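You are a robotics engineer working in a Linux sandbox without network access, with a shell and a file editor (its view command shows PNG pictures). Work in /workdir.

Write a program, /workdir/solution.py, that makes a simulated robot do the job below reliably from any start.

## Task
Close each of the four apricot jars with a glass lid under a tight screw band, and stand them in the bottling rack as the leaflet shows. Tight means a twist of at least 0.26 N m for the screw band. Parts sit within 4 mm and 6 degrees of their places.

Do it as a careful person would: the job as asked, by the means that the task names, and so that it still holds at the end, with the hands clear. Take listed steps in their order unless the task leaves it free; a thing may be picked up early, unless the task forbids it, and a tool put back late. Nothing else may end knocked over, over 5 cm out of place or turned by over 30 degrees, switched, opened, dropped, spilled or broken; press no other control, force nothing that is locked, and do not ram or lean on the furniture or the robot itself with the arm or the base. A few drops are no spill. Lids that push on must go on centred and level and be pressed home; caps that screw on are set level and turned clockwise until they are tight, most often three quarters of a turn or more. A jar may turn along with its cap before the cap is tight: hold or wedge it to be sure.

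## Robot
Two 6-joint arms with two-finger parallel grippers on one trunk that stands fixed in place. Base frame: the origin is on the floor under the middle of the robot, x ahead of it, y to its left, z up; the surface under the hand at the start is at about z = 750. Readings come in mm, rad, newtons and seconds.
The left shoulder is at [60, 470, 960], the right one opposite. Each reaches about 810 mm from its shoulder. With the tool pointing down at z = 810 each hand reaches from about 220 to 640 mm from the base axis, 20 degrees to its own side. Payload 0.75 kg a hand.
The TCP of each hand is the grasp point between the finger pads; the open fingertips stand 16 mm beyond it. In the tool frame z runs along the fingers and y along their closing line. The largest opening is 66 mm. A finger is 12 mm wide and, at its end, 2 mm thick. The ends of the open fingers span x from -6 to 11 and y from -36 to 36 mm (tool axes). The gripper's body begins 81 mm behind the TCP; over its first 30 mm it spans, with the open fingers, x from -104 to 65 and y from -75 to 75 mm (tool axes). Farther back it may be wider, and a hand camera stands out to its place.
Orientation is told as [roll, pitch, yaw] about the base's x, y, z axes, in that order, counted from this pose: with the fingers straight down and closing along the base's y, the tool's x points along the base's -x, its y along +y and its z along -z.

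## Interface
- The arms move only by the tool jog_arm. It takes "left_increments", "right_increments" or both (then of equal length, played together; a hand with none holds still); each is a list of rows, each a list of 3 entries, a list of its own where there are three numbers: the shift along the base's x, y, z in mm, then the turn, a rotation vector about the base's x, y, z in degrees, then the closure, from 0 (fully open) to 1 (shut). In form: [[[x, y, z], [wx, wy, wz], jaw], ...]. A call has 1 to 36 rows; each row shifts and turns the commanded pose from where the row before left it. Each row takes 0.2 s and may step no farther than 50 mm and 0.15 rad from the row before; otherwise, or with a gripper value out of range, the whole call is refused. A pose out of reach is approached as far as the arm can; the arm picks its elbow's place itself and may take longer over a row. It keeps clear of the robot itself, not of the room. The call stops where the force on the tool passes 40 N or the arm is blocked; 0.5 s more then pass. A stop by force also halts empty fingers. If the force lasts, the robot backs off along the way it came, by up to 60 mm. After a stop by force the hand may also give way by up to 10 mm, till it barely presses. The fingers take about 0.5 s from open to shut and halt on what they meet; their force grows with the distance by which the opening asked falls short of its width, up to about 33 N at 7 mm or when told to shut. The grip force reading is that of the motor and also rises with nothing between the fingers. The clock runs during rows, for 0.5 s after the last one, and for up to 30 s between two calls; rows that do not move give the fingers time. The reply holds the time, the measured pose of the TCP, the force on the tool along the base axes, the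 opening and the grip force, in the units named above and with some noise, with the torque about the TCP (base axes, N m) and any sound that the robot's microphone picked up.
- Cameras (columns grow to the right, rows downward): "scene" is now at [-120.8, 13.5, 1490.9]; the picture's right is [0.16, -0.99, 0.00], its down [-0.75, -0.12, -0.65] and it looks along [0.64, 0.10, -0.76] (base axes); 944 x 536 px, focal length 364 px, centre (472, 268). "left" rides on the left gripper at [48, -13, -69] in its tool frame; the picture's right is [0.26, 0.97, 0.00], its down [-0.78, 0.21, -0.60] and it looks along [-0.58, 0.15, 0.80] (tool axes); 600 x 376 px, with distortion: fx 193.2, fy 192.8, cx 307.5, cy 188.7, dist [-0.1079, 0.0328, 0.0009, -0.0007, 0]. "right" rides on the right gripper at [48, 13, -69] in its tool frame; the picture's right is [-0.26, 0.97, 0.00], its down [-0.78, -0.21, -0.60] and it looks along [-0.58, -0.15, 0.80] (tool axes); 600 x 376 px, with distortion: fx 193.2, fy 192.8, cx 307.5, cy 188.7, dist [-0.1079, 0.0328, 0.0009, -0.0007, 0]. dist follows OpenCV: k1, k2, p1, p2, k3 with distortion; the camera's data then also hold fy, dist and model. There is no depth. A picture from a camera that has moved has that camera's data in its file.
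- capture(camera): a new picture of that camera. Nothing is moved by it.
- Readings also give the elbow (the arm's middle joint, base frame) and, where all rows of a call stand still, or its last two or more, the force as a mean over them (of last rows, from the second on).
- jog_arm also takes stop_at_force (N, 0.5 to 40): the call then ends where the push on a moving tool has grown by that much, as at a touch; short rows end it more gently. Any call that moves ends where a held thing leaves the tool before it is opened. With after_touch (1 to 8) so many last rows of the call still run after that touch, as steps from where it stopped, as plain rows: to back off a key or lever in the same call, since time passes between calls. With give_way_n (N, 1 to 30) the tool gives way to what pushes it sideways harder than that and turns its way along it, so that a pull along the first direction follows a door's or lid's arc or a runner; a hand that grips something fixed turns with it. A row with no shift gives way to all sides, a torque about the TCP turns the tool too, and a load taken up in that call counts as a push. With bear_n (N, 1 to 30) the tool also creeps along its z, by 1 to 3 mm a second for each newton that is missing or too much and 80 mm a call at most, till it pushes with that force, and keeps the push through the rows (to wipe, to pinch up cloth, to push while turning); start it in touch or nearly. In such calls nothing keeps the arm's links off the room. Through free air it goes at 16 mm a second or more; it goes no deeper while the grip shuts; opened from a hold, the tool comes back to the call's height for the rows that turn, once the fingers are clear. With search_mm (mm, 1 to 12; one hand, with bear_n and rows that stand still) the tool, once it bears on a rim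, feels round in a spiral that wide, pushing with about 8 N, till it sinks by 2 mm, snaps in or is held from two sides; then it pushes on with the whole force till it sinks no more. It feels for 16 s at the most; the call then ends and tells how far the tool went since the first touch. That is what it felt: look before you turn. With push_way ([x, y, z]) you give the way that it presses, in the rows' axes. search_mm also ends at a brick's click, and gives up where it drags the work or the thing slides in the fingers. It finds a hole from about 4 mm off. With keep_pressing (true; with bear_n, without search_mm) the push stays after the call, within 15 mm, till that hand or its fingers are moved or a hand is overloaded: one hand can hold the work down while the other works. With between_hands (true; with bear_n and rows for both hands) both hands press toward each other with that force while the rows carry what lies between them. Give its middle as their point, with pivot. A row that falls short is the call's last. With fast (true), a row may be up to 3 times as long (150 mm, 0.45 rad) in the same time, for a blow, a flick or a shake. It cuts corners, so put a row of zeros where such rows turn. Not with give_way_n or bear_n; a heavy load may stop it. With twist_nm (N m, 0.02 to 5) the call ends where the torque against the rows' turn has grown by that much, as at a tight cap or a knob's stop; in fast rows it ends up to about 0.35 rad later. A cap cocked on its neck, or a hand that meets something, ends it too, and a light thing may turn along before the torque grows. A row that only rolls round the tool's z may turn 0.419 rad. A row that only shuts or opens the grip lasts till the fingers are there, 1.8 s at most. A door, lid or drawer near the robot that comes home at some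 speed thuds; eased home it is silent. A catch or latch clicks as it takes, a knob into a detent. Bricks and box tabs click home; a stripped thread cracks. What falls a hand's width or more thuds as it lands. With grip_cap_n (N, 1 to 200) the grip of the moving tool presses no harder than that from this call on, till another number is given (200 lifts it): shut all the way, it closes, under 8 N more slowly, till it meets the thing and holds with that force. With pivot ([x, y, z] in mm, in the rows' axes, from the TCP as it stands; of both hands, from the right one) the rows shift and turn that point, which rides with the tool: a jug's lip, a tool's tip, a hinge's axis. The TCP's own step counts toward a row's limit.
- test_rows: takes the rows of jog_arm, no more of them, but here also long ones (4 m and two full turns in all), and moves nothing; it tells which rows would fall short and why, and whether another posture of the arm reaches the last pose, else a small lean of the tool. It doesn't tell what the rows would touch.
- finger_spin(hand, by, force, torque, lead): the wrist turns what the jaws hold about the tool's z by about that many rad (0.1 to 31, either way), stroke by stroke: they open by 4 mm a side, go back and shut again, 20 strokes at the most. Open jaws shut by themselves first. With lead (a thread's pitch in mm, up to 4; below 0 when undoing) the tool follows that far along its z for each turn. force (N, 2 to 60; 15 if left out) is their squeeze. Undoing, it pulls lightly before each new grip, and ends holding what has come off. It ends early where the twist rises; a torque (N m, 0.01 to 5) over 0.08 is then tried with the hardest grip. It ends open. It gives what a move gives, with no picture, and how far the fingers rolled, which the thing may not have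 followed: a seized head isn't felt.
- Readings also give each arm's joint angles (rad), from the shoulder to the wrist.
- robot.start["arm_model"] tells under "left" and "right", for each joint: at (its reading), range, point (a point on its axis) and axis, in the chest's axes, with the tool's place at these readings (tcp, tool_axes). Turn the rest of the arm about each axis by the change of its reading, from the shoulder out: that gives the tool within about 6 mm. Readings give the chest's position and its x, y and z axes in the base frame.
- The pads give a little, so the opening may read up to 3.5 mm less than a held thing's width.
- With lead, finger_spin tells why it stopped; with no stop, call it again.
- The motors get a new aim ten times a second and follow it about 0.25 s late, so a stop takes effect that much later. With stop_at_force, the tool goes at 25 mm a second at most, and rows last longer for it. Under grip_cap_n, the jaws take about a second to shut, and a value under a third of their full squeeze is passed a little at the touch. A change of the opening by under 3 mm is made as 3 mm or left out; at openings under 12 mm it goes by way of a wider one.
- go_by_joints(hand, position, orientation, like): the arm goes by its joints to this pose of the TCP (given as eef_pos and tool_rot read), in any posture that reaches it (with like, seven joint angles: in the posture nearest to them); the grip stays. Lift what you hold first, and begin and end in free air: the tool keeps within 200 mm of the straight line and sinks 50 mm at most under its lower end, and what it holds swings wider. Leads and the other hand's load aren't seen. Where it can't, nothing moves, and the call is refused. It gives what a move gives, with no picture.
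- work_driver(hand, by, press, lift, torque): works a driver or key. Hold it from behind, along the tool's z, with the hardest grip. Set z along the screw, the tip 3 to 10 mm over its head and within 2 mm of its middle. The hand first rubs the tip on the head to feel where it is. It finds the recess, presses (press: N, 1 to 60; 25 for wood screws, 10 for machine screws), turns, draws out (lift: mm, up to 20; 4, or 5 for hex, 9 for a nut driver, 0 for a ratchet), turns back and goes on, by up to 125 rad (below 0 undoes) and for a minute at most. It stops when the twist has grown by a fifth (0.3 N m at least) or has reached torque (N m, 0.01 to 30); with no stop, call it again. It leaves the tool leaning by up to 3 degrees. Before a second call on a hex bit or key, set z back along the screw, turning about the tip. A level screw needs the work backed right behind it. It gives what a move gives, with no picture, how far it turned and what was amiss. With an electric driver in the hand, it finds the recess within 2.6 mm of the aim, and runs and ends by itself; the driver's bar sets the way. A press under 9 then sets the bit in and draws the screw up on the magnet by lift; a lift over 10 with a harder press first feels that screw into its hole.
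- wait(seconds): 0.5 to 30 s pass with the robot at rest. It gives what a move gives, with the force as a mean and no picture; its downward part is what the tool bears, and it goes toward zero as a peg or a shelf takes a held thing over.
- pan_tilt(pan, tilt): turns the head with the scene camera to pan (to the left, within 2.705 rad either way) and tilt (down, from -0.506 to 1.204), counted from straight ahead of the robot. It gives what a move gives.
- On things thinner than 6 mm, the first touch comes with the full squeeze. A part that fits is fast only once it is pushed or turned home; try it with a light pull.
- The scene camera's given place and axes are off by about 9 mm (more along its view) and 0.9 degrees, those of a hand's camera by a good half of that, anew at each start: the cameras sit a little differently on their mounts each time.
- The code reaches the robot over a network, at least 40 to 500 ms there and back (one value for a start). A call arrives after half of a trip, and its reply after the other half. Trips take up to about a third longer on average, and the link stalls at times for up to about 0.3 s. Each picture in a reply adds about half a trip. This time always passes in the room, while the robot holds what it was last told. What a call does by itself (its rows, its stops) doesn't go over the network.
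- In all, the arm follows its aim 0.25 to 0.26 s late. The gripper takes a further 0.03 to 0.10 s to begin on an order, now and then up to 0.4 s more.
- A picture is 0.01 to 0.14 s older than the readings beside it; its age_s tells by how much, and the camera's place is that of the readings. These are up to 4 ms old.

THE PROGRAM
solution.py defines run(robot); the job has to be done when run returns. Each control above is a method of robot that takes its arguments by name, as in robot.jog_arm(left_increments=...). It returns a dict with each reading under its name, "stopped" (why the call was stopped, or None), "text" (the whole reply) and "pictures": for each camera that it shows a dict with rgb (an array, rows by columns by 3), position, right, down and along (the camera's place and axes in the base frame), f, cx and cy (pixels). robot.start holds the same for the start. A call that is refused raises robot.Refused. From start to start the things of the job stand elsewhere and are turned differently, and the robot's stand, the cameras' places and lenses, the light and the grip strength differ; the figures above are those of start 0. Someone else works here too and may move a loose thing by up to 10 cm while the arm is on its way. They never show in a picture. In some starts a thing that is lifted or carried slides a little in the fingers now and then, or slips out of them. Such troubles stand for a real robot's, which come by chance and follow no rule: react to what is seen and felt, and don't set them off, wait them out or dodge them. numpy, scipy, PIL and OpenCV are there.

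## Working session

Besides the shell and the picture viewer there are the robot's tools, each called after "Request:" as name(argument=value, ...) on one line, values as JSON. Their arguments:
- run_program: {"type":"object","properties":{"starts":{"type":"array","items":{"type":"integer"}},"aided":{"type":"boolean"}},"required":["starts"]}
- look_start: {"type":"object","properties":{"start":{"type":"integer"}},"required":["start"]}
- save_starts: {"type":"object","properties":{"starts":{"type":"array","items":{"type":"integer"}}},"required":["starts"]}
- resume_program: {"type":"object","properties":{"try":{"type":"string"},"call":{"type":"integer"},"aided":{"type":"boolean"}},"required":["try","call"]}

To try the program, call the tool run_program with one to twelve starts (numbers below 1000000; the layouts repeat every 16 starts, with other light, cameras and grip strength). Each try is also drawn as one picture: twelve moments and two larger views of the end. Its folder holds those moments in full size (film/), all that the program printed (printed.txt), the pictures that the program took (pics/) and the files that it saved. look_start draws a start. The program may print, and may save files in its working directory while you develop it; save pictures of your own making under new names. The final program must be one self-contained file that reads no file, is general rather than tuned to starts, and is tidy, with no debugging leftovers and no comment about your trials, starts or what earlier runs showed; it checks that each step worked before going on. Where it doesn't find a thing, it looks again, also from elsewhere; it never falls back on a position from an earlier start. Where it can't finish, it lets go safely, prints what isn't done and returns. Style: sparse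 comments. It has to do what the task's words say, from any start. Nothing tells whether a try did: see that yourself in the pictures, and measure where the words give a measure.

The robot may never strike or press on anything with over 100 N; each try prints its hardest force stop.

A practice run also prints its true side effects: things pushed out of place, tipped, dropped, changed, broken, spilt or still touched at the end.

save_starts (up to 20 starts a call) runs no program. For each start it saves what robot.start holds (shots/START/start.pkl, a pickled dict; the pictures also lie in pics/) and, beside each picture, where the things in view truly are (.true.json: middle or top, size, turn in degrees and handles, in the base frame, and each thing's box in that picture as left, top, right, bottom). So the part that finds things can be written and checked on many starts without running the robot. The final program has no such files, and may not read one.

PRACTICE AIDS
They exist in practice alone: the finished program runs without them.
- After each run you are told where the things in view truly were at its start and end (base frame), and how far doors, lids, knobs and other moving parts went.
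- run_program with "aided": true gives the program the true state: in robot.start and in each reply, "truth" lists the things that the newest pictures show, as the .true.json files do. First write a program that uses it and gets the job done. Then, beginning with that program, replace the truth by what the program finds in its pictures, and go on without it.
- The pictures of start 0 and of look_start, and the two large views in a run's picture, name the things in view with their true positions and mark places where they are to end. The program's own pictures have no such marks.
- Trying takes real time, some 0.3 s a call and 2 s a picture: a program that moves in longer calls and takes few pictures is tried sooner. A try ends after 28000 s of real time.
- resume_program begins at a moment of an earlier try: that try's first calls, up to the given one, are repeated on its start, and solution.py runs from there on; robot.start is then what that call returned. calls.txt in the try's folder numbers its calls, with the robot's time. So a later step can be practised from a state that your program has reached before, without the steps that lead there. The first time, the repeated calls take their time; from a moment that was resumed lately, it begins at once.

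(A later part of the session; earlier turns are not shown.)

```bash
cd /workdir; cat runs/004*/printed.txt | cut -c1-200 | sed 's/ w 66.*//' | paste - - | cut -c1-230
```

```text
 left t 2.6 cmd [700. 100. 930.] err [-35.8  -5.3   3.6] rerr [-0.1  5.2 -1. ] F [1.3, -0.3, 1.2] T [0.04, 0.13, 0.09]	['left hand out of reach, approached as far as the arm can: row 9 (row 9: the arm is stretched; short by 36.0 m
 left t 4.2 cmd [ 560.  160. 1000.] err [ 30.6 -29.7 -53.5] rerr [  0.5 -18.6  -0.6] F [-1.8, 0.5, -2.2] T [-0.08, -0.17, 0.02]	['left hand out of reach, approached as far as the arm can: row 4 (row 4: the arm is stretched; short 
 left t 5.5 cmd [ 560.  160. 1000.] err [ 30.5 -29.2 -49.3] rerr [  0.3 -18.7  -0.5] F [-1.7, 2.4, -2.6] T [-0.06, -0.17, 0.03]	[]
 left t 6.9 cmd [500. 100. 950.] err [ 30.8 -26.9 -54. ] rerr [  0.9 -18.3  -0.7] F [11.8, -11.2, -0.1] T [0.1, 0.07, 0.03]	[]
wait left t 9.6 cmd [500. 100. 950.] err [ 30.6 -26.8 -54. ] rerr [  0.9 -18.4  -0.7] F [10.1, -10.3, -0.4] T [0.08, 0.11, 0.0]	 left t 10.6 cmd [503. 100. 950.] err [ 28.4 -27.6 -51.2] rerr [  0.8 -18.6  -0.6] F [-3.3, 3.8, -2.7]
      [531.4  72.4 898.8] [0.775, 0.894, 0.0, 0.721, -0.241, 1.306, 0.799] []	 left t 11.6 cmd [506. 100. 950.] err [ 28.8 -27.8 -43.4] rerr [  0.3 -19.2  -0.7] F [-6.3, 5.0, -2.9] T [-0.09, -0.14, -0.03]
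      [534.8  72.2 906.6] [0.771, 0.894, 0.0, 0.696, -0.241, 1.316, 0.794] []	 left t 12.5 cmd [509. 100. 950.] err [ 29.8 -28.3 -33.2] rerr [ -0.4 -19.9  -0.4] F [-9.6, 8.4, -1.0] T [-0.07, -0.09, -0.03]
      [538.8  71.7 916.8] [0.768, 0.895, 0.0, 0.665, -0.239, 1.328, 0.787] []	 left t 13.5 cmd [512. 100. 950.] err [ 31.  -27.9 -30.6] rerr [ -0.6 -20.1  -0.4] F [-10.7, 11.0, -2.8] T [-0.09, -0.15, -0.05]
      [543.   72.1 919.4] [0.763, 0.908, 0.0, 0.632, -0.237, 1.342, 0.778] []	 left t 14.4 cmd [515. 100. 950.] err [ 30.3 -27.4 -30.9] rerr [ -0.6 -20.1  -0.4] F [-11.5, 10.7, -2.5] T [-0.1, -0.12, -0.04]
      [545.3  72.6 919.1] [0.759, 0.918, 0.0, 0.613, -0.236, 1.351, 0.771] []	 left t 15.4 cmd [525. 100. 950.] err [ 30.7 -29.  -30.6] rerr [ -0.6 -20.1  -0.4] F [-11.0, 9.7, -2.2] T [-0.06, -0.1, 0.0]
      [555.7  71.  919.4] [0.749, 1.007, 0.0, 0.442, -0.229, 1.429, 0.742] []	 left t 16.4 cmd [535. 100. 950.] err [ 26.6 -29.3 -31.5] rerr [ -0.6 -20.1  -0.4] F [-4.8, 4.2, -0.3] T [-0.08, -0.09, -0.04]
      [561.6  70.7 918.5] [0.742, 1.091, 0.0, 0.276, -0.225, 1.506, 0.717] ['left hand out of reach, approached as far as the arm can: row 1 (row 1: the arm is stretched; short by 5.0 mm and 0.0 rad)'	 left t 17.3 cmd [532. 100. 9
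      [559.1  73.2 894.4] [0.742, 1.093, 0.0, 0.349, -0.225, 1.471, 0.724] []	 left t 18.3 cmd [529. 100. 950.] err [ 27.4 -26.  -58.3] rerr [  1.  -18.2  -0.7] F [12.0, -10.4, -0.5] T [0.06, 0.15, 0.02]
      [556.4  74.  891.7] [0.744, 1.059, 0.0, 0.424, -0.225, 1.436, 0.735] []	 left t 19.2 cmd [526. 100. 950.] err [ 27.5 -26.  -57.7] rerr [  0.9 -18.2  -0.7] F [13.0, -11.7, -1.1] T [0.1, 0.16, 0.04]
      [553.5  74.  892.3] [0.747, 1.031, 0.0, 0.476, -0.227, 1.412, 0.745] []	 left t 20.2 cmd [523. 100. 950.] err [ 27.2 -25.9 -58.2] rerr [  1.  -18.2  -0.6] F [13.1, -11.8, 0.3] T [0.06, 0.17, 0.0]
      [550.2  74.1 891.8] [0.75, 1.005, 0.0, 0.529, -0.229, 1.388, 0.754] []	 left t 21.2 cmd [520. 100. 950.] err [ 28.1 -24.8 -57.8] rerr [  0.9 -18.2  -0.7] F [13.7, -13.5, 0.1] T [0.05, 0.12, 0.03]
      [548.1  75.2 892.2] [0.752, 0.984, 0.0, 0.567, -0.23, 1.37, 0.761] []	 left t 22.1 cmd [510. 100. 950.] err [ 28.2 -25.2 -56.4] rerr [  1.  -18.3  -0.6] F [12.5, -11.5, 0.6] T [0.09, 0.13, 0.04]
      [538.2  74.8 893.6] [0.764, 0.927, 0.0, 0.675, -0.236, 1.323, 0.785] []	 left t 23.1 cmd [500. 100. 950.] err [ 28.  -25.9 -55.3] rerr [  0.9 -18.4  -0.7] F [11.9, -11.1, 0.0] T [0.07, 0.15, 0.04]
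      [528.   74.1 894.7] [0.777, 0.88, 0.0, 0.761, -0.243, 1.288, 0.808] []	 left t 24.1 cmd [500. 103. 950.] err [ 25.4 -26.6 -55.3] rerr [  0.9 -18.3  -0.8] F [10.1, -10.7, 0.5] T [0.09, 0.13, 0.01]
      [525.4  76.4 894.7] [0.778, 0.86, 0.0, 0.799, -0.244, 1.271, 0.812] []	 left t 25.1 cmd [500. 106. 950.] err [ 25.3 -28.7 -53.7] rerr [  0.9 -18.4  -0.7] F [10.7, -12.5, -0.1] T [0.14, 0.11, 0.06]
      [525.3  77.3 896.3] [0.777, 0.853, 0.0, 0.805, -0.244, 1.269, 0.812] []	 left t 26.1 cmd [500. 109. 950.] err [ 25.7 -28.4 -54. ] rerr [  1.  -18.4  -0.6] F [10.9, -11.0, 0.6] T [0.11, 0.13, 0.04]
      [525.7  80.6 896. ] [0.773, 0.843, 0.0, 0.827, -0.244, 1.257, 0.812] []	 left t 27.1 cmd [500. 112. 950.] err [ 25.3 -28.9 -53.9] rerr [  1.  -18.4  -0.6] F [9.9, -11.3, -0.1] T [0.12, 0.11, 0.07]
      [525.3  83.1 896.1] [0.77, 0.831, 0.0, 0.85, -0.244, 1.246, 0.812] []	 left t 28.0 cmd [500. 115. 950.] err [ 25.4 -29.  -53.7] rerr [  0.9 -18.4  -0.6] F [8.9, -9.1, 0.0] T [0.04, 0.1, 0.04]
      [525.4  86.  896.3] [0.766, 0.82, 0.0, 0.867, -0.244, 1.237, 0.81] []	 left t 29.0 cmd [500. 125. 950.] err [ 25.5 -28.4 -51.9] rerr [  0.9 -18.5  -0.5] F [10.5, -9.6, 0.5] T [0.12, 0.1, 0.06]
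      [525.5  96.6 898.1] [0.752, 0.782, 0.0, 0.934, -0.244, 1.206, 0.805] []	 left t 29.9 cmd [500. 135. 950.] err [ 26.2 -28.8 -52.2] rerr [  0.8 -18.5  -0.6] F [10.4, -10.0, -1.0] T [0.11, 0.1, 0.07]
      [526.2 106.2 897.8] [0.738, 0.756, 0.0, 0.984, -0.243, 1.18, 0.794] []	 left t 30.9 cmd [500. 132. 950.] err [ 26.7 -25.9 -50.2] rerr [  0.8 -18.6  -0.5] F [-1.7, 2.1, -2.6] T [-0.06, -0.16, -0.05]
      [526.7 106.1 899.8] [0.738, 0.754, 0.0, 0.979, -0.243, 1.183, 0.794] []	 left t 31.9 cmd [500. 129. 950.] err [ 26.7 -25.  -47.3] rerr [  0.6 -18.8  -0.6] F [-3.2, 3.5, -3.0] T [-0.09, -0.16, -0.03]
      [526.7 104.  902.7] [0.74, 0.754, 0.0, 0.972, -0.243, 1.187, 0.794] []	 left t 32.9 cmd [500. 126. 950.] err [ 27.5 -25.6 -40.7] rerr [  0.2 -19.3  -0.6] F [-5.3, 5.6, -2.2] T [-0.11, -0.13, -0.05]
      [527.5 100.4 909.3] [0.744, 0.754, 0.0, 0.951, -0.243, 1.197, 0.794] []	 left t 33.9 cmd [500. 123. 950.] err [ 26.7 -25.5 -37.5] rerr [  0.  -19.5  -0.6] F [-6.3, 6.2, -2.9] T [-0.1, -0.1, -0.03]
      [526.7  97.5 912.5] [0.749, 0.754, 0.0, 0.941, -0.243, 1.203, 0.798] []	 left t 34.8 cmd [500. 120. 950.] err [ 27.2 -26.1 -30.3] rerr [ -0.5 -19.9  -0.6] F [-8.5, 9.4, -1.8] T [-0.07, -0.08, -0.07]
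      [527.2  93.9 919.7] [0.752, 0.754, 0.0, 0.92, -0.243, 1.213, 0.799] []	 left t 35.8 cmd [500. 110. 950.] err [ 26.5 -25.4 -29.4] rerr [ -0.6 -20.   -0.5] F [-8.8, 9.3, -1.6] T [-0.12, -0.08, -0.02]
      [526.5  84.6 920.6] [0.766, 0.782, 0.0, 0.864, -0.243, 1.241, 0.806] []	 left t 36.8 cmd [500. 100. 950.] err [ 26.8 -25.2 -29.5] rerr [ -0.6 -20.   -0.5] F [-9.4, 9.9, -1.5] T [-0.12, -0.05, -0.06]
      [526.8  74.8 920.5] [0.778, 0.819, 0.0, 0.794, -0.244, 1.274, 0.81] []	 left t 37.7 cmd [500. 100. 953.] err [ 27.4 -26.4 -30.3] rerr [ -0.6 -20.   -0.3] F [-10.2, 9.7, -2.4] T [-0.09, -0.08, -0.05]
      [527.4  73.6 922.7] [0.78, 0.826, 0.0, 0.775, -0.244, 1.286, 0.812] []	 left t 38.7 cmd [500. 100. 956.] err [ 27.3 -26.4 -30.9] rerr [ -0.6 -20.   -0.2] F [-10.1, 9.6, -2.8] T [-0.09, -0.13, 0.01]
      [527.3  73.6 925.1] [0.78, 0.827, 0.0, 0.763, -0.244, 1.299, 0.812] []	 left t 39.6 cmd [500. 100. 959.] err [ 27.3 -26.3 -31.8] rerr [ -0.5 -20.   -0.2] F [-6.9, 7.0, -1.8] T [-0.13, -0.13, -0.02]
      [527.3  73.7 927.2] [0.78, 0.829, 0.0, 0.754, -0.244, 1.307, 0.81] []	 left t 40.6 cmd [500. 100. 962.] err [ 26.8 -26.  -34.7] rerr [ -0.3 -19.8  -0.3] F [-9.3, 8.5, -3.1] T [-0.11, -0.12, -0.01]
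      [526.8  74.  927.3] [0.78, 0.829, 0.0, 0.752, -0.244, 1.312, 0.808] []	 left t 41.5 cmd [500. 100. 965.] err [ 27.2 -25.9 -34.4] rerr [ -0.3 -19.9  -0.3] F [-8.8, 8.4, -2.7] T [-0.1, -0.12, 0.03]
      [527.2  74.1 930.6] [0.78, 0.829, 0.0, 0.742, -0.244, 1.321, 0.806] []	 left t 42.5 cmd [500. 100. 975.] err [ 27.1 -26.  -33.9] rerr [ -0.3 -19.9  -0.2] F [-9.5, 8.4, -2.4] T [-0.06, -0.12, -0.02]
      [527.1  74.  941.1] [0.78, 0.831, 0.0, 0.705, -0.243, 1.356, 0.798] []	 left t 43.4 cmd [500. 100. 985.] err [ 27.1 -26.2 -32.7] rerr [ -0.4 -20.   -0.2] F [-10.1, 10.7, -3.6] T [-0.04, -0.12, -0.03]
      [527.1  73.8 952.3] [0.78, 0.831, 0.0, 0.667, -0.241, 1.391, 0.789] []	 left t 44.4 cmd [500. 100. 982.] err [ 27.4 -26.7 -28.7] rerr [ -0.6 -20.2  -0.2] F [-0.2, -0.2, 1.8] T [0.17, 0.11, 0.02]
      [527.4  73.3 953.3] [0.78, 0.831, 0.0, 0.665, -0.241, 1.389, 0.789] []	 left t 45.4 cmd [500. 100. 979.] err [ 27.4 -27.2 -28.2] rerr [ -0.6 -20.2  -0.3] F [2.1, -3.9, 3.5] T [0.14, 0.1, 0.05]
      [527.4  72.8 950.8] [0.78, 0.831, 0.0, 0.674, -0.241, 1.381, 0.789] []	 left t 46.4 cmd [500. 100. 976.] err [ 27.6 -27.4 -27.5] rerr [ -0.6 -20.2  -0.4] F [2.5, -2.9, 2.9] T [0.15, 0.1, 0.07]
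      [527.6  72.6 948.5] [0.78, 0.831, 0.0, 0.681, -0.241, 1.372, 0.789] []	 left t 47.4 cmd [500. 100. 973.] err [ 27.8 -27.9 -26.7] rerr [ -0.7 -20.3  -0.4] F [2.6, -2.0, 3.7] T [0.1, 0.08, 0.02]
      [527.8  72.1 946.3] [0.78, 0.831, 0.0, 0.688, -0.241, 1.363, 0.791] []	 left t 48.3 cmd [500. 100. 970.] err [ 28.3 -28.5 -25.4] rerr [ -0.7 -20.3  -0.4] F [0.4, 0.0, 1.9] T [0.13, 0.14, 0.02]
      [528.3  71.5 944.6] [0.78, 0.834, 0.0, 0.688, -0.241, 1.358, 0.792] []	 left t 49.2 cmd [500. 100. 960.] err [ 27.5 -28.4 -29.3] rerr [ -0.7 -20.   -0.6] F [3.6, -3.8, 2.4] T [0.13, 0.14, 0.03]
      [527.5  71.6 930.7] [0.78, 0.834, 0.0, 0.733, -0.241, 1.319, 0.799] []	 left t 50.2 cmd [500. 100. 950.] err [ 27.6 -28.5 -28.4] rerr [ -0.7 -20.   -0.6] F [2.6, -3.9, 2.2] T [0.09, 0.1, 0.05]
      [527.6  71.5 921.6] [0.78, 0.834, 0.0, 0.763, -0.243, 1.29, 0.806] []	
```

```bash
cd /workdir; cat > base.py <<'E'
import numpy as np, cv2, time, pickle
from scipy.spatial.transform import Rotation as Rot
R0=np.diag([-1.,1,-1])
JI=[0,1,3,4,5,6]
def toolR(rpy): return Rot.from_euler('xyz',rpy).as_matrix()@R0
def expm(w): return cv2.Rodrigues(np.asarray(w,float))[0]
def logm(R): return Rot.from_matrix(R).as_rotvec()
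class Chain:
    def __init__(s,m,chest):
        s.at=np.array(m['at'])[JI]; s.lim=np.array(m['range'])[JI]
        s.pt=np.array(m['point'])[JI]+chest; ax=np.array(m['axis'])[JI]; s.ax=ax/np.linalg.norm(ax,axis=1)[:,None]
        s.p0=np.array(m['tcp'])+chest; s.R0=Rot.from_matrix(np.array(m['tool_axes']).T).as_matrix()
        s.shoulder=s.pt[1]
    def frames(s,q):
        R=np.eye(3); t=np.zeros(3); P=[];A=[]
        for i in range(6):
            P.append(R@s.pt[i]+t); A.append(R@s.ax[i])
            E=expm(s.ax[i]*(q[i]-s.at[i])); t=t+R@(s.pt[i]-E@s.pt[i]); R=R@E
        return R@s.p0+t,R@s.R0,np.array(P),np.array(A)
    def fk(s,q): return s.frames(q)[:2]
    def ik(s,p,R,q):
        q=np.array(q,float)
        for _ in range(60):
            p1,R1,P,A=s.frames(q)
            e=np.r_[p-p1,200*logm(R@R1.T)]
            if np.abs(e).max()<0.01: break
            J=np.vstack([np.cross(A,p1-P).T,200*A.T])
            d=np.linalg.solve(J.T@J+4*np.eye(6),J.T@e)
            q=np.clip(q+d*min(1,0.3/np.abs(d).max()),s.lim[:,0]+.02,s.lim[:,1]-.02)
        return q,np.abs(e).max()<0.3 and q[2]>0.3
class Arm:
    def __init__(s,robot,side,st):
        s.r=robot; s.side=side; s.jaw=0.0
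        s.ch=Chain(st['arm_model'][side],np.array(st['chest position']))
        s.read(st); s.qc=s.q.copy(); s.cp,s.cR=s.ch.fk(s.qc)
    def read(s,o):
        s.last=o; s.p=np.array(o[s.side+'_eef_pos'],float); s.R=toolR(o[s.side+'_tool_rot'])
        s.qr=np.array(o[s.side+'_joint angles'])[JI]
        s.q=s.ch.ik(s.p,s.R,s.qr)[0]
    def aim(s,p,tilt=0,spin=0):
        d=np.array(p[:2])-s.ch.shoulder[:2]; az=np.arctan2(d[1],d[0])
        return expm([0,0,az])@expm([0,-np.radians(tilt),0])@expm([0,0,np.radians(spin)])@R0
    def jog(s,rows,**k):
        o=s.r.jog_arm(**{s.side+'_increments':rows},**k); s.read(o)
        if o['stopped'] or 'reach' in o['text']: print('!!',o['stopped'],[l for l in o['text'].split('\n') if 'reach' in l])
        return o
    def goq(s,q,step=35,still=1):
        p,R=s.ch.fk(q)
        n=max(1,int(np.ceil(max(np.linalg.norm(p-s.cp)/step,np.abs(q-s.qc).max()/0.11,np.linalg.norm(logm(R@s.cR.T))/0.11))))
        rows=[]
        for i in range(1,n+1):
            p,R=s.ch.fk(s.qc+(q-s.qc)*i/n)
            rows.append([(p-s.cp).tolist(),np.degrees(logm(R@s.cR.T)).tolist(),s.jaw]); s.cp,s.cR=p,R
        s.qc=q.copy(); rows+=[[[0,0,0],[0,0,0],s.jaw]]*still
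        while rows:
            o=s.jog(rows[:36]); rows=rows[36:]
        return o
E
cat > p3.py <<'E'
def run(robot):
    rng=np.random.default_rng(1)
    A={k:Arm(robot,k,robot.start) for k in ('left','right')}
    data=[]
    def shot(a):
        pic=robot.capture(camera=a.side)['pictures'][a.side]
        data.append(dict(side=a.side,pic=pic,q=a.q,qr=a.qr,qc=a.qc,p=a.p,R=a.R,w=a.last[a.side+'_grip_width'],F=a.last[a.side+'_wrist_force'],T=a.last[a.side+'_wrist_torque']))
    def park(a):
        p=a.ch.shoulder+[250,np.sign(a.ch.shoulder[1])*120,40]
        a.goq(a.ch.ik(p,a.aim(p),a.qc)[0])
    for a in A.values(): park(a)
    robot.pan_tilt(pan=0,tilt=0.85); scene=robot.capture(camera='scene')['pictures']['scene']
    for side,a in A.items():
        sg=1 if side=='left' else -1
        n=0
        while n<22:
            p=np.array([rng.uniform(280,620),sg*rng.uniform(-60,330),rng.uniform(910,970)])
            tilt=rng.choice([0,0,-15,20,40]); spin=rng.uniform(-70,70) if tilt<=0 else rng.uniform(-20,20)
            q0=a.qc.copy(); q0[3]=0
            q,ok=a.ch.ik(p,a.aim(p,tilt,spin),q0)
            if not ok: continue
            n+=1; qb=a.q.copy()
            a.goq(q,still=2); shot(a); data[-1]['qb']=qb
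            print(side,p.round(),tilt,round(spin),'dq',np.sign(q-qb).astype(int),'e',((a.qc-a.q)*1000).round().astype(int),'ikdiff',((a.qr-a.q)*1000).round().astype(int))
        for j in (0.25,0.5,0.75,0):
            a.jaw=j; a.goq(a.qc,still=4); shot(a)
        park(a)
    pickle.dump(dict(data=data,scene=scene,start=robot.start),open('cal.pkl','wb'))
E
cat base.py p3.py > solution.py
```

```text
(no output)
```

Request:
run_program(starts=[0,9], aided=true)

```text
start 0: the program ran to its end; ended at 186 s after 110 calls; force stops 0; side effects: none; picture: runs/005_start0/film.png
truly, at the start (base frame, mm): apricot preserve jar middle [492.0, 302.0, 804.0], turned -167.0 degrees; glass jar lid middle [521.0, 137.0, 772.0], turned 156.0 degrees; apricot preserve jar middle [652.0, -60.0, 804.0], turned 72.0 degrees; glass jar lid middle [398.0, -313.0, 772.0], turned -3.0 degrees; apricot preserve jar middle [420.0, 106.0, 804.0], turned -159.0 degrees; glass jar lid middle [441.0, 184.0, 772.0], turned -3.0 degrees; apricot preserve jar middle [434.0, -220.0, 804.0], turned 111.0 degrees; glass jar lid middle [501.0, -313.0, 772.0], turned 86.0 degrees; screw band middle [580.0, 270.0, 771.0], turned -90.0 degrees; screw band middle [682.0, -206.0, 768.0], turned 56.0 degrees; screw band middle [381.0, 272.0, 771.0], turned -125.0 degrees; screw band middle [664.0, -331.0, 771.0], turned -120.0 degrees; bottling rack middle [505.0, -60.0, 784.0], turned -90.0 degrees; bottling board middle [520.0, -60.0, 756.0], turned -90.0 degrees; khaki shorts middle [541.0, -574.0, 783.0], its own corners (two of the hem, then the upper outer ends) [[551.0, -528.0, 751.0], [422.0, -537.0, 751.0], [423.0, -641.0, 756.0], [571.0, -667.0, 752.0]], the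 middle of its top edge [465.0, -594.0, 751.0], 18% lying open
truly, at the end (base frame, mm): apricot preserve jar middle [492.0, 302.0, 804.0], turned -167.0 degrees; glass jar lid middle [521.0, 137.0, 772.0], turned 156.0 degrees; apricot preserve jar middle [652.0, -60.0, 804.0], turned 72.0 degrees; glass jar lid middle [398.0, -313.0, 772.0], turned -3.0 degrees; apricot preserve jar middle [420.0, 106.0, 804.0], turned -159.0 degrees; glass jar lid middle [441.0, 184.0, 772.0], turned -3.0 degrees; apricot preserve jar middle [434.0, -220.0, 804.0], turned 111.0 degrees; glass jar lid middle [501.0, -313.0, 772.0], turned 86.0 degrees; screw band middle [580.0, 270.0, 771.0], turned -90.0 degrees; screw band middle [682.0, -206.0, 768.0], turned 56.0 degrees; screw band middle [381.0, 272.0, 771.0], turned -125.0 degrees; screw band middle [664.0, -331.0, 771.0], turned -120.0 degrees; khaki shorts middle [541.0, -574.0, 783.0], its own corners (two of the hem, then the upper outer ends) [[551.0, -528.0, 751.0], [422.0, -537.0, 751.0], [423.0, -641.0, 756.0], [571.0, -667.0, 752.0]], the middle of its top edge [465.0, -594.0, 751.0], 18% lying open
19. 956.] 0 41 dq [-1 -1  1 -1 -1  1] e [ -4 -17  -4  -8   1   1] ikdiff [ 1  0  2  0 -1  0]
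right [ 538. -173.  965.] 40 0 dq [ 1  1 -1 -1 -1 -1] e [  4   5 -14 -16  -1  20] ikdiff [ 0  1 -1  1  0  0]
right [ 306. -130.  923.] 20 -15 dq [ 1 -1  1 -1  1  1] e [  7 -13  -3  -8   4  15] ikdiff [-1  0  0  1  0  0]
right [ 452. -246.  928.] 40 1 dq [-1 -1  1 -1 -1 -1] e [  5 -15  -1 -40  -7  42] ikdiff [ 0 -1  1  2 -2 -2]
right [ 331. -316.  934.] 20 -8 dq [ 1 -1  1 -1  1  1] e [ -6 -10   6  -5   4   0] ikdiff [ 0  0  1  0  2 -1]
right [ 359. -268.  933.] 0 66 dq [ 1  1 -1 -1  1 -1] e [ 10   4   2 -19 -20  13] ikdiff [ 1  2 -1 -1  0  1]
right [ 493. -211.  941.] -15 -15 dq [-1  1 -1 -1  1  1] e [ -2  19 -37  -4  19   2] ikdiff [ 1  0 -1  1  1  0]
right [ 402. -190.  933.] 0 1 dq [ 1 -1  1 -1 -1 -1] e [  7 -26  -2  -7   4   3] ikdiff [-1  1 -1  0  2 -1]
right [ 286. -132.  968.] 0 -30 dq [ 1 -1  1 -1  1  1] e [  2 -23   6   0   0   8] ikdiff [ 0  0  0  0 -1  0]
right [ 383. -330.  926.] 40 14 dq [-1 -1  1 -1 -1 -1] e [  7  -7   3 -85 -14  92] ikdiff [-1 -1  0 -1  1  2]
right [ 486. -254.  948.] -15 37 dq [ 1  1 -1 -1  1 -1] e [  8   6 -12 -16   1   0] ikdiff [ 0  0  0  0 -1 -1]
right [ 289. -114.  932.] 0 -3 dq [ 1 -1  1 -1 -1  1] e [  6 -30   8 -11   0   8] ikdiff [ 0  0 -1 -1  0  0]
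right [323. -27. 944.] 0 41 dq [ 1  1 -1 -1  1 -1] e [  9   1  -5 -17  -1   6] ikdiff [ 0  1 -2  0  1  1]
right [ 486. -276.  954.] 0 14 dq [-1 -1  1 -1 -1  1] e [ -3 -31  11 -12 -12   4] ikdiff [ 0 -1  0 -2 -1  2]
right [ 378. -245.  925.] -15 65 dq [ 1 -1  1 -1  1 -1] e [ 15 -33  19 -18 -18   2] ikdiff [ 1  2 -1 -1  1  1]
right [ 464. -242.  942.] 0 16 dq [-1  1 -1 -1 -1  1] e [  0  12 -15 -12  -6   8] ikdiff [ 1 -1  1  0 -1 -2]
right [292. -13. 950.] -15 -48 dq [ 1  1 -1 -1  1  1] e [  1   6 -10   6   8   2] ikdiff [ 0  2 -3  1  2  0]
right [ 345. -149.  937.] 0 64 dq [-1 -1  1  1 -1 -1] e [  5 -45  28 -19 -31   7] ikdiff [-1  0  1  0 -1  1]
right [ 604. -251.  950.] 20 18 dq [-1  1 -1 -1 -1  1] e [  4  -4   0 -17  -9  16] ikdiff [ 0 -1  0  0  0  0]
right [288.  14. 932.] 40 -16 dq [ 1 -1  1 -1 -1  1] e [ -9 -33   0  10   8 -19] ikdiff [ 0  1  0  7 -1 -8]
right [484. -42. 926.] 20 -16 dq [-1  1 -1  1  1 -1] e [ -3   5 -17  -8  12   2] ikdiff [-1  1  0  0  2  1]
right [ 532. -194.  946.] 0 -65 dq [-1  1 -1 -1  1  1] e [ -6   9 -18  12   5  -1] ikdiff [ 1  1 -2  1  2  0]
right [ 426. -207.  919.] 0 -67 dq [ 1 -1  1  1 -1  1] e [ -6 -30  10  12 -13  -9] ikdiff [ 0 -1  1 -1 -1  1]

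start 9: the program ran to its end; ended at 176 s after 110 calls; force stops 0; side effects: none; picture: runs/005_start9/film.png
truly, at the start (base frame, mm): apricot preserve jar middle [623.0, 242.0, 804.0], turned 32.0 degrees; glass jar lid middle [522.0, 293.0, 772.0], turned 105.0 degrees; apricot preserve jar middle [666.0, 47.0, 804.0], turned -3.0 degrees; glass jar lid middle [616.0, -140.0, 772.0], turned -4.0 degrees; apricot preserve jar middle [404.0, 207.0, 804.0], turned -101.0 degrees; glass jar lid middle [501.0, 393.0, 772.0], turned 61.0 degrees; apricot preserve jar middle [475.0, -120.0, 804.0], turned -90.0 degrees; glass jar lid middle [450.0, -215.0, 772.0], turned 27.0 degrees; screw band middle [580.0, 370.0, 771.0], turned -90.0 degrees; screw band middle [613.0, -297.0, 771.0], turned -77.0 degrees; screw band middle [389.0, 292.0, 771.0], turned -1.0 degrees; screw band middle [377.0, -127.0, 771.0], turned 20.0 degrees; bottling rack middle [505.0, 40.0, 784.0], turned -90.0 degrees; bottling board middle [520.0, 40.0, 756.0], turned -90.0 degrees
truly, at the end (base frame, mm): apricot preserve jar middle [623.0, 242.0, 804.0], turned 32.0 degrees; glass jar lid middle [522.0, 293.0, 772.0], turned 105.0 degrees; apricot preserve jar middle [666.0, 47.0, 804.0], turned -3.0 degrees; glass jar lid middle [616.0, -140.0, 772.0], turned -4.0 degrees; apricot preserve jar middle [404.0, 207.0, 804.0], turned -101.0 degrees; glass jar lid middle [501.0, 393.0, 772.0], turned 61.0 degrees; apricot preserve jar middle [475.0, -120.0, 804.0], turned -90.0 degrees; glass jar lid middle [450.0, -215.0, 772.0], turned 27.0 degrees; screw band middle [580.0, 370.0, 771.0], turned -90.0 degrees; screw band middle [613.0, -297.0, 771.0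], turned -77.0 degrees; screw band middle [389.0, 292.0, 771.0], turned -1.0 degrees; screw band middle [377.0, -127.0, 771.0], turned 20.0 degrees; khaki shorts middle [541.0, -474.0, 783.0], its own corners (two of the hem, then the upper outer ends) [[551.0, -428.0, 751.0], [422.0, -437.0, 751.0], [423.0, -541.0, 756.0], [571.0, -567.0, 752.0]], the middle of its top edge [465.0, -494.0, 751.0], 18% lying open
1  0]
left [476. 319. 956.] 0 41 dq [-1 -1  1 -1 -1  1] e [ -3 -12  -7  -1   7   5] ikdiff [ 0  1 -1  0  0 -1]
right [ 538. -173.  965.] 40 0 dq [ 1  1 -1 -1 -1  1] e [ 12  12 -16 -45 -11  43] ikdiff [ 0  1  0  2 -1 -3]
right [ 306. -130.  923.] 20 -15 dq [ 1 -1  1 -1  1  1] e [  6 -14   1 -17   1  18] ikdiff [-1 -1  1 -1 -1  1]
right [ 452. -246.  928.] 40 1 dq [-1 -1  1 -1 -1 -1] e [  9 -18   9 -95 -26  98] ikdiff [ 0  1  0 -4 -1  5]
right [ 331. -316.  934.] 20 -8 dq [ 1 -1  1 -1  1  1] e [  9  -5  10 -28 -10  35] ikdiff [-1  1  0  2  0 -3]
right [ 359. -268.  933.] 0 66 dq [ 1  1 -1 -1  1 -1] e [ 10   3   8 -20 -31  13] ikdiff [ 1  0  1  0 -1  0]
right [ 493. -211.  941.] -15 -15 dq [-1  1 -1 -1  1  1] e [  2  15 -24 -11  10   3] ikdiff [ 0 -1  4 -1 -2 -1]
right [ 402. -190.  933.] 0 1 dq [ 1 -1  1 -1 -1 -1] e [ 11 -29   7 -16 -13   7] ikdiff [-1  1  0  1 -1  0]
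right [ 286. -132.  968.] 0 -30 dq [ 1 -1  1 -1  1  1] e [  6 -21   1  -6   9   7] ikdiff [ 0  1 -1 -2  1  1]
right [ 383. -330.  926.] 40 14 dq [-1 -1  1 -1 -1 -1] e [  11   -5   12 -115  -30  120] ikdiff [-1  0  1 -1 -2  0]
right [ 486. -254.  948.] -15 37 dq [ 1  1 -1 -1  1 -1] e [ 10   6  -5 -21  -7  -2] ikdiff [ 0 -1  3 -1 -1 -1]
right [ 289. -114.  932.] 0 -3 dq [ 1 -1  1 -1 -1  1] e [  9 -26   5 -18  -8  15] ikdiff [ 0  1  0  1  0 -1]
right [323. -27. 944.] 0 41 dq [ 1  1 -1 -1  1 -1] e [  6  -6  14 -16 -25   0] ikdiff [-1 -1  1  1  0 -1]
right [ 486. -276.  954.] 0 14 dq [-1 -1  1 -1 -1  1] e [  3 -34   9 -17 -13  16] ikdiff [-1  0  1  0  0  0]
right [ 378. -245.  925.] -15 65 dq [ 1 -1  1 -1  1 -1] e [ 11 -42  27 -18 -30   6] ikdiff [-1  0  1  0 -1  0]
right [ 464. -242.  942.] 0 16 dq [-1  1 -1 -1 -1  1] e [  5   8  -8 -21 -11  17] ikdiff [0 0 1 0 1 0]
right [292. -13. 950.] -15 -48 dq [ 1  1 -1 -1  1  1] e [  4  21 -32  -2  18   4] ikdiff [ 0 -1  3  0 -2  1]
right [ 345. -149.  937.] 0 64 dq [-1 -1  1 -1 -1 -1] e [  7 -41  26 -20 -36   8] ikdiff [1 0 0 0 1 0]
right [ 604. -251.  950.] 20 18 dq [-1  1 -1 -1 -1  1] e [  5   9 -18 -23  -6  19] ikdiff [1 1 0 0 1 0]
right [288.  14. 932.] 40 -16 dq [ 1 -1  1 -1 -1  1] e [  8 -25  -5 -49   3  54] ikdiff [-1  0 -2  2  1 -4]
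right [484. -42. 926.] 20 -16 dq [-1  1 -1 -1  1  1] e [  4  13 -24 -18  14  13] ikdiff [0 1 1 1 0 0]
right [ 532. -194.  946.] 0 -65 dq [-1  1 -1 -1  1  1] e [ -4  16 -27   4  14   1] ikdiff [-1  0  2  0 -2  0]
right [ 426. -207.  919.] 0 -67 dq [ 1 -1  1  1 -1  1] e [ -3 -26   1   7  -2 -10] ikdiff [ 1  0 -1 -2  0  1]
```

```bash
cd /workdir; ls runs runs/005*
```

```text
runs:
002_start1
003_start0
004_start0
005_start0
005_start9

runs/005_start0:
cal.pkl
calls.txt
film
film.png
pics
printed.txt
solution.py

runs/005_start9:
cal.pkl
calls.txt
film
film.png
pics
printed.txt
solution.py
```

```bash
cd /workdir; cat > v.py <<'E'
import cv2,numpy as np
def sheet(ims,cols,path='/tmp/a.png',scale=1,labels=None,rgb=True):
    out=[]
    for i,im in enumerate(ims):
        im=np.ascontiguousarray(im[...,::-1] if rgb else im)
        if scale!=1: im=cv2.resize(im,None,fx=scale,fy=scale,interpolation=cv2.INTER_CUBIC if scale>1 else cv2.INTER_AREA)
        else: im=im.copy()
        cv2.putText(im,str(labels[i] if labels is not None else i),(5,18),0,0.6,(0,255,255),2); out.append(im)
    while len(out)%cols: out.append(np.zeros_like(out[0]))
    cv2.imwrite(path,np.vstack([np.hstack(out[i:i+cols]) for i in range(0,len(out),cols)]))
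E
python3 -c "
import pickle;from v import *
d=pickle.load(open('runs/005_start0/cal.pkl','rb'))['data']
idx=list(range(0,10))+[23,24]+list(range(26,34))
sheet([d[i]['pic']['rgb'][::-1,::-1] for i in idx],4,scale=0.75,labels=idx)
"
```

```text
(no output)
```

View /tmp/a.png

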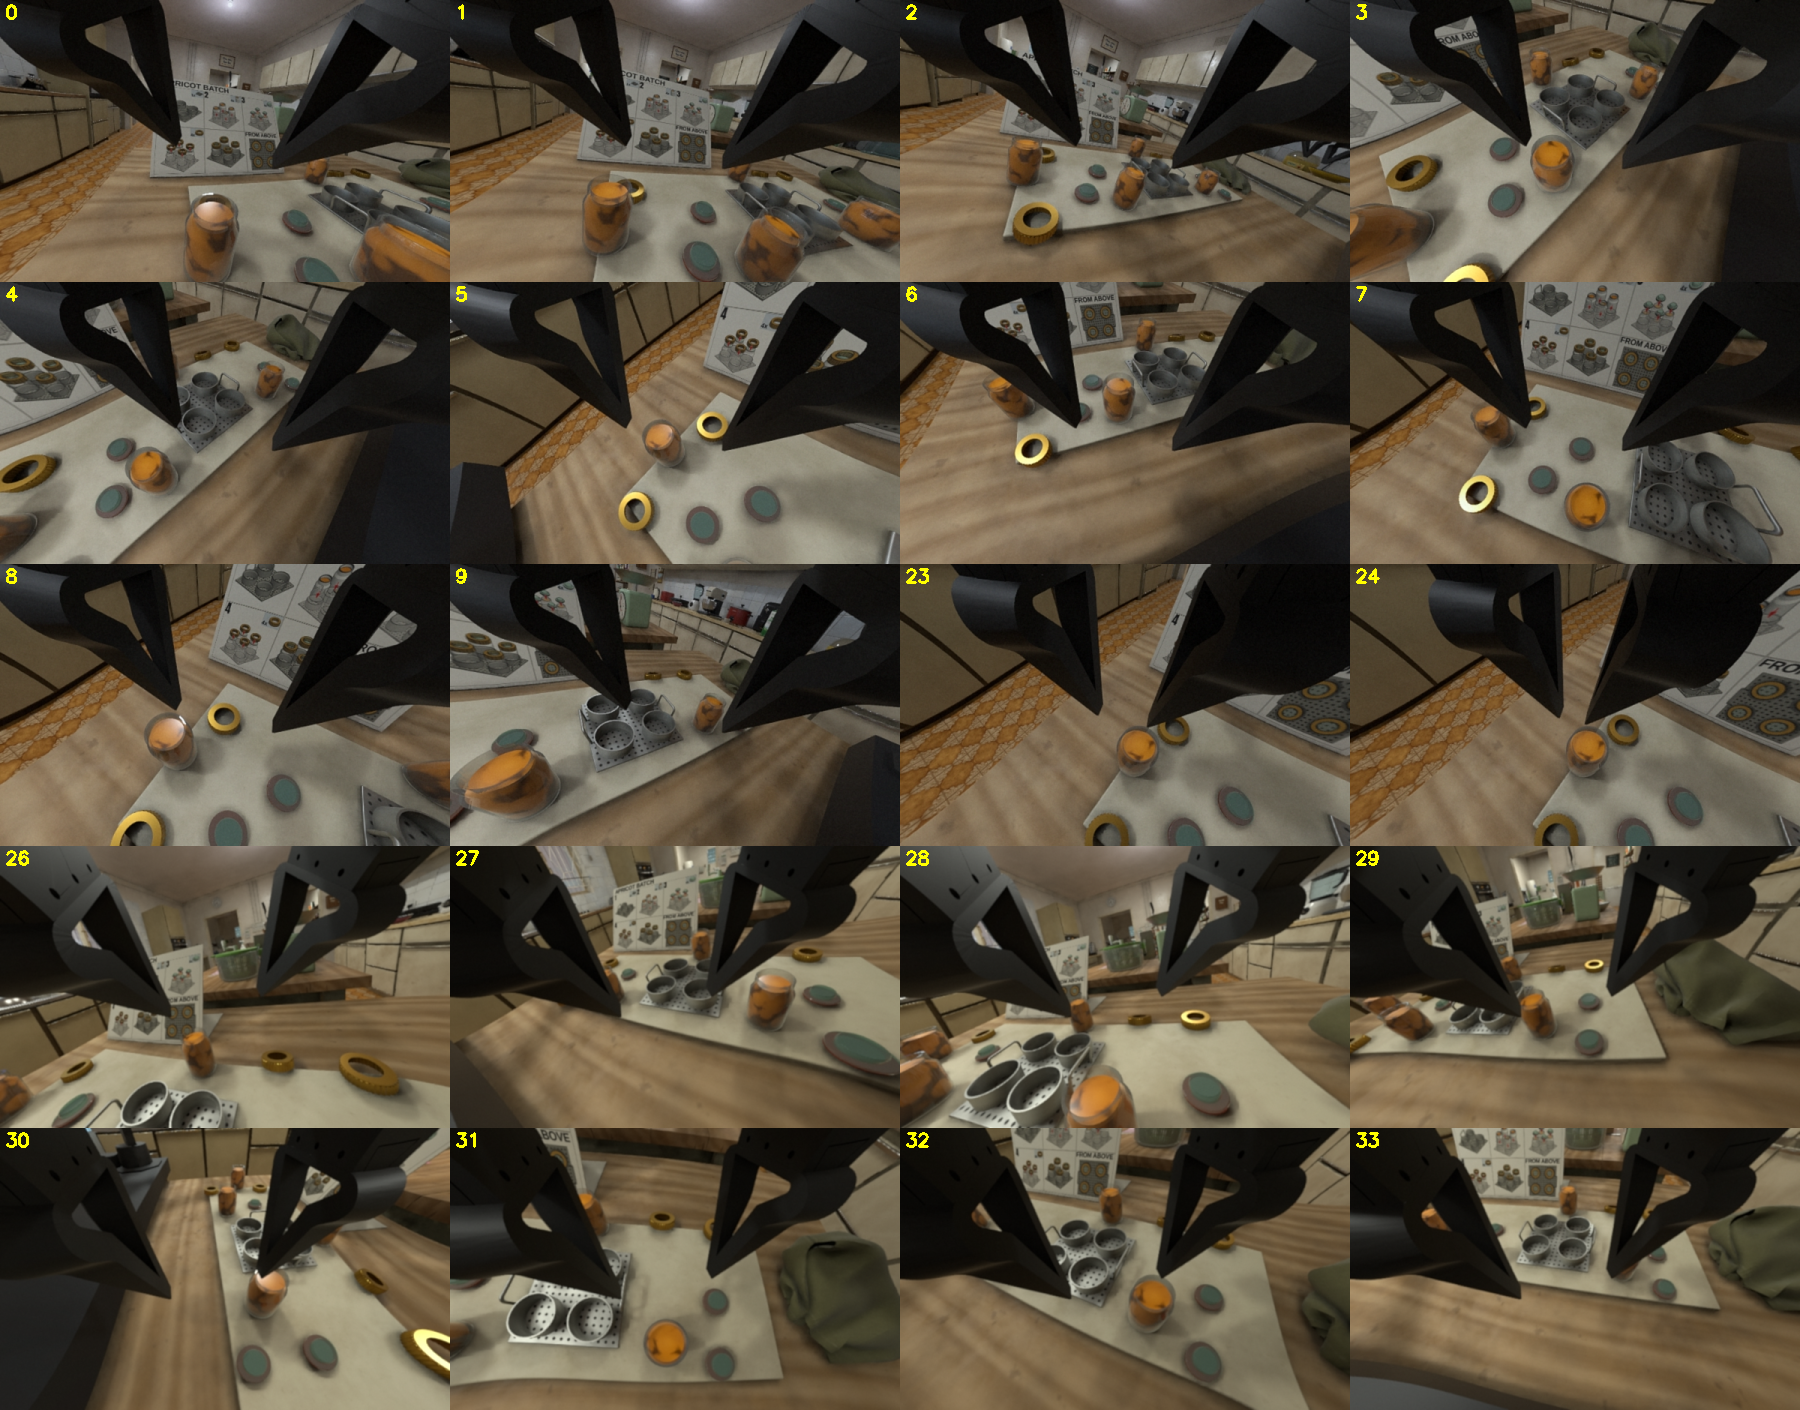

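```bash
cd /workdir; cat > geo.py <<'E'
import numpy as np, cv2
from base import *
class Cam:
    def __init__(s,pic):
        s.rgb=pic['rgb']; s.p=np.array(pic['position'],float)
        s.R=Rot.from_matrix(np.array([pic['right'],pic['down'],pic['along']]).T).as_matrix()
        s.f=np.array([pic['f'],pic.get('fy',pic['f'])]); s.c=np.array([pic['cx'],pic['cy']]); s.k=np.array(pic.get('dist',[0]*5),float)
    def pix(s,X):
        z=np.maximum(X[...,2],1e-3); x=np.clip(X[...,0]/z,-3,3); y=np.clip(X[...,1]/z,-3,3); r=x*x+y*y; k=s.k
        g=1+k[0]*r+k[1]*r*r
        return np.stack([x*g+2*k[2]*x*y+k[3]*(r+2*x*x),y*g+k[2]*(r+2*y*y)+2*k[3]*x*y],-1)*s.f+s.c
    def proj(s,P): return s.pix((np.asarray(P,float)-s.p)@s.R)
    def local(s,uv):
        K=np.array([[s.f[0],0,s.c[0]],[0,s.f[1],s.c[1]],[0,0,1]])
        uv=np.asarray(uv,float)
        x=cv2.undistortPointsIter(uv.reshape(-1,1,2),K,s.k,None,None,(3,30,1e-6)).reshape(uv.shape)
        return np.concatenate([x,np.ones_like(x[...,:1])],-1)
    def ray(s,uv): return s.local(uv)@s.R.T
    def hit(s,uv,z):
        d=s.ray(uv); return s.p+d*((z-s.p[2])/d[...,2:])
def circ(c,r,n=48):
    a=np.linspace(0,2*np.pi,n,endpoint=False); return np.array(c)+r*np.stack([np.cos(a),np.sin(a),0*a],1)
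def draw(im,cam,P,col=(0,255,0),k=1):
    for u in cam.proj(P):
        if 0<=u[0]<cam.rgb.shape[1] and 0<=u[1]<cam.rgb.shape[0]: cv2.circle(im,(int((u[0]+.5)*k),int((u[1]+.5)*k)),1,col,-1)
def model(truth):
    out=[]
    for t in truth:
        c=np.array(t['centre'])
        if t['name']=='screw band' and not t['tilt']: out+=[circ(c+[0,0,9],28),circ(c+[0,0,9],17)]
        if t['name']=='glass jar lid' and not t['tilt']: out+=[circ(c+[0,0,10],15),circ(c+[0,0,-2],24.5)]
        if 'preserve' in t['name']: out+=[circ(c+[0,0,42],24),circ(c+[0,0,-42],29)]
        if t['name']=='bottling rack': out+=[circ(c+[a,b,12],33) for a in(-41,41) for b in (-41,41)]
        if t['name']=='bottling board':
            K=c+np.array([[-150,-370,6],[-150,370,6],[150,370,6],[150,-370,6]])
            out+=[np.linspace(K[i-1],K[i],80) for i in range(4)]
    return np.vstack(out)
E
python3 -c "
import pickle;from v import *;from geo import *
D=pickle.load(open('runs/005_start0/cal.pkl','rb'));d=D['data']
M=model(D['start']['truth'])
idx=[3,7,9,31,32,27]
ims=[]
for i in idx:
    c=Cam(d[i]['pic']); im=cv2.resize(c.rgb,None,fx=1.5,fy=1.5); draw(im,c,M,k=1.5); ims.append(im[::-1,::-1])
sheet(ims,2,labels=idx)
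for i in (0,3,7,31,32):
    c=Cam(d[i]['pic']); print(((c.p-d[i]['p'])@d[i]['R']).round(1),(d[i]['R'].T@c.R).T.round(3).ravel())
"
```

```text
[ 47.  -12.8 -69.5] [ 0.254  0.967 -0.001 -0.777  0.203 -0.596 -0.576  0.153  0.803]
[ 47.3 -12.5 -70.4] [ 0.255  0.967 -0.002 -0.777  0.204 -0.595 -0.575  0.153  0.803]
[ 47.4 -13.  -70.2] [ 0.256  0.967 -0.002 -0.776  0.204 -0.597 -0.577  0.154  0.802]
[ 47.6  14.2 -69.8] [-0.255  0.967 -0.002 -0.776 -0.207 -0.596 -0.577 -0.15   0.803]
[ 47.2  13.9 -69.6] [-0.256  0.967 -0.002 -0.776 -0.207 -0.596 -0.577 -0.151  0.803]
```

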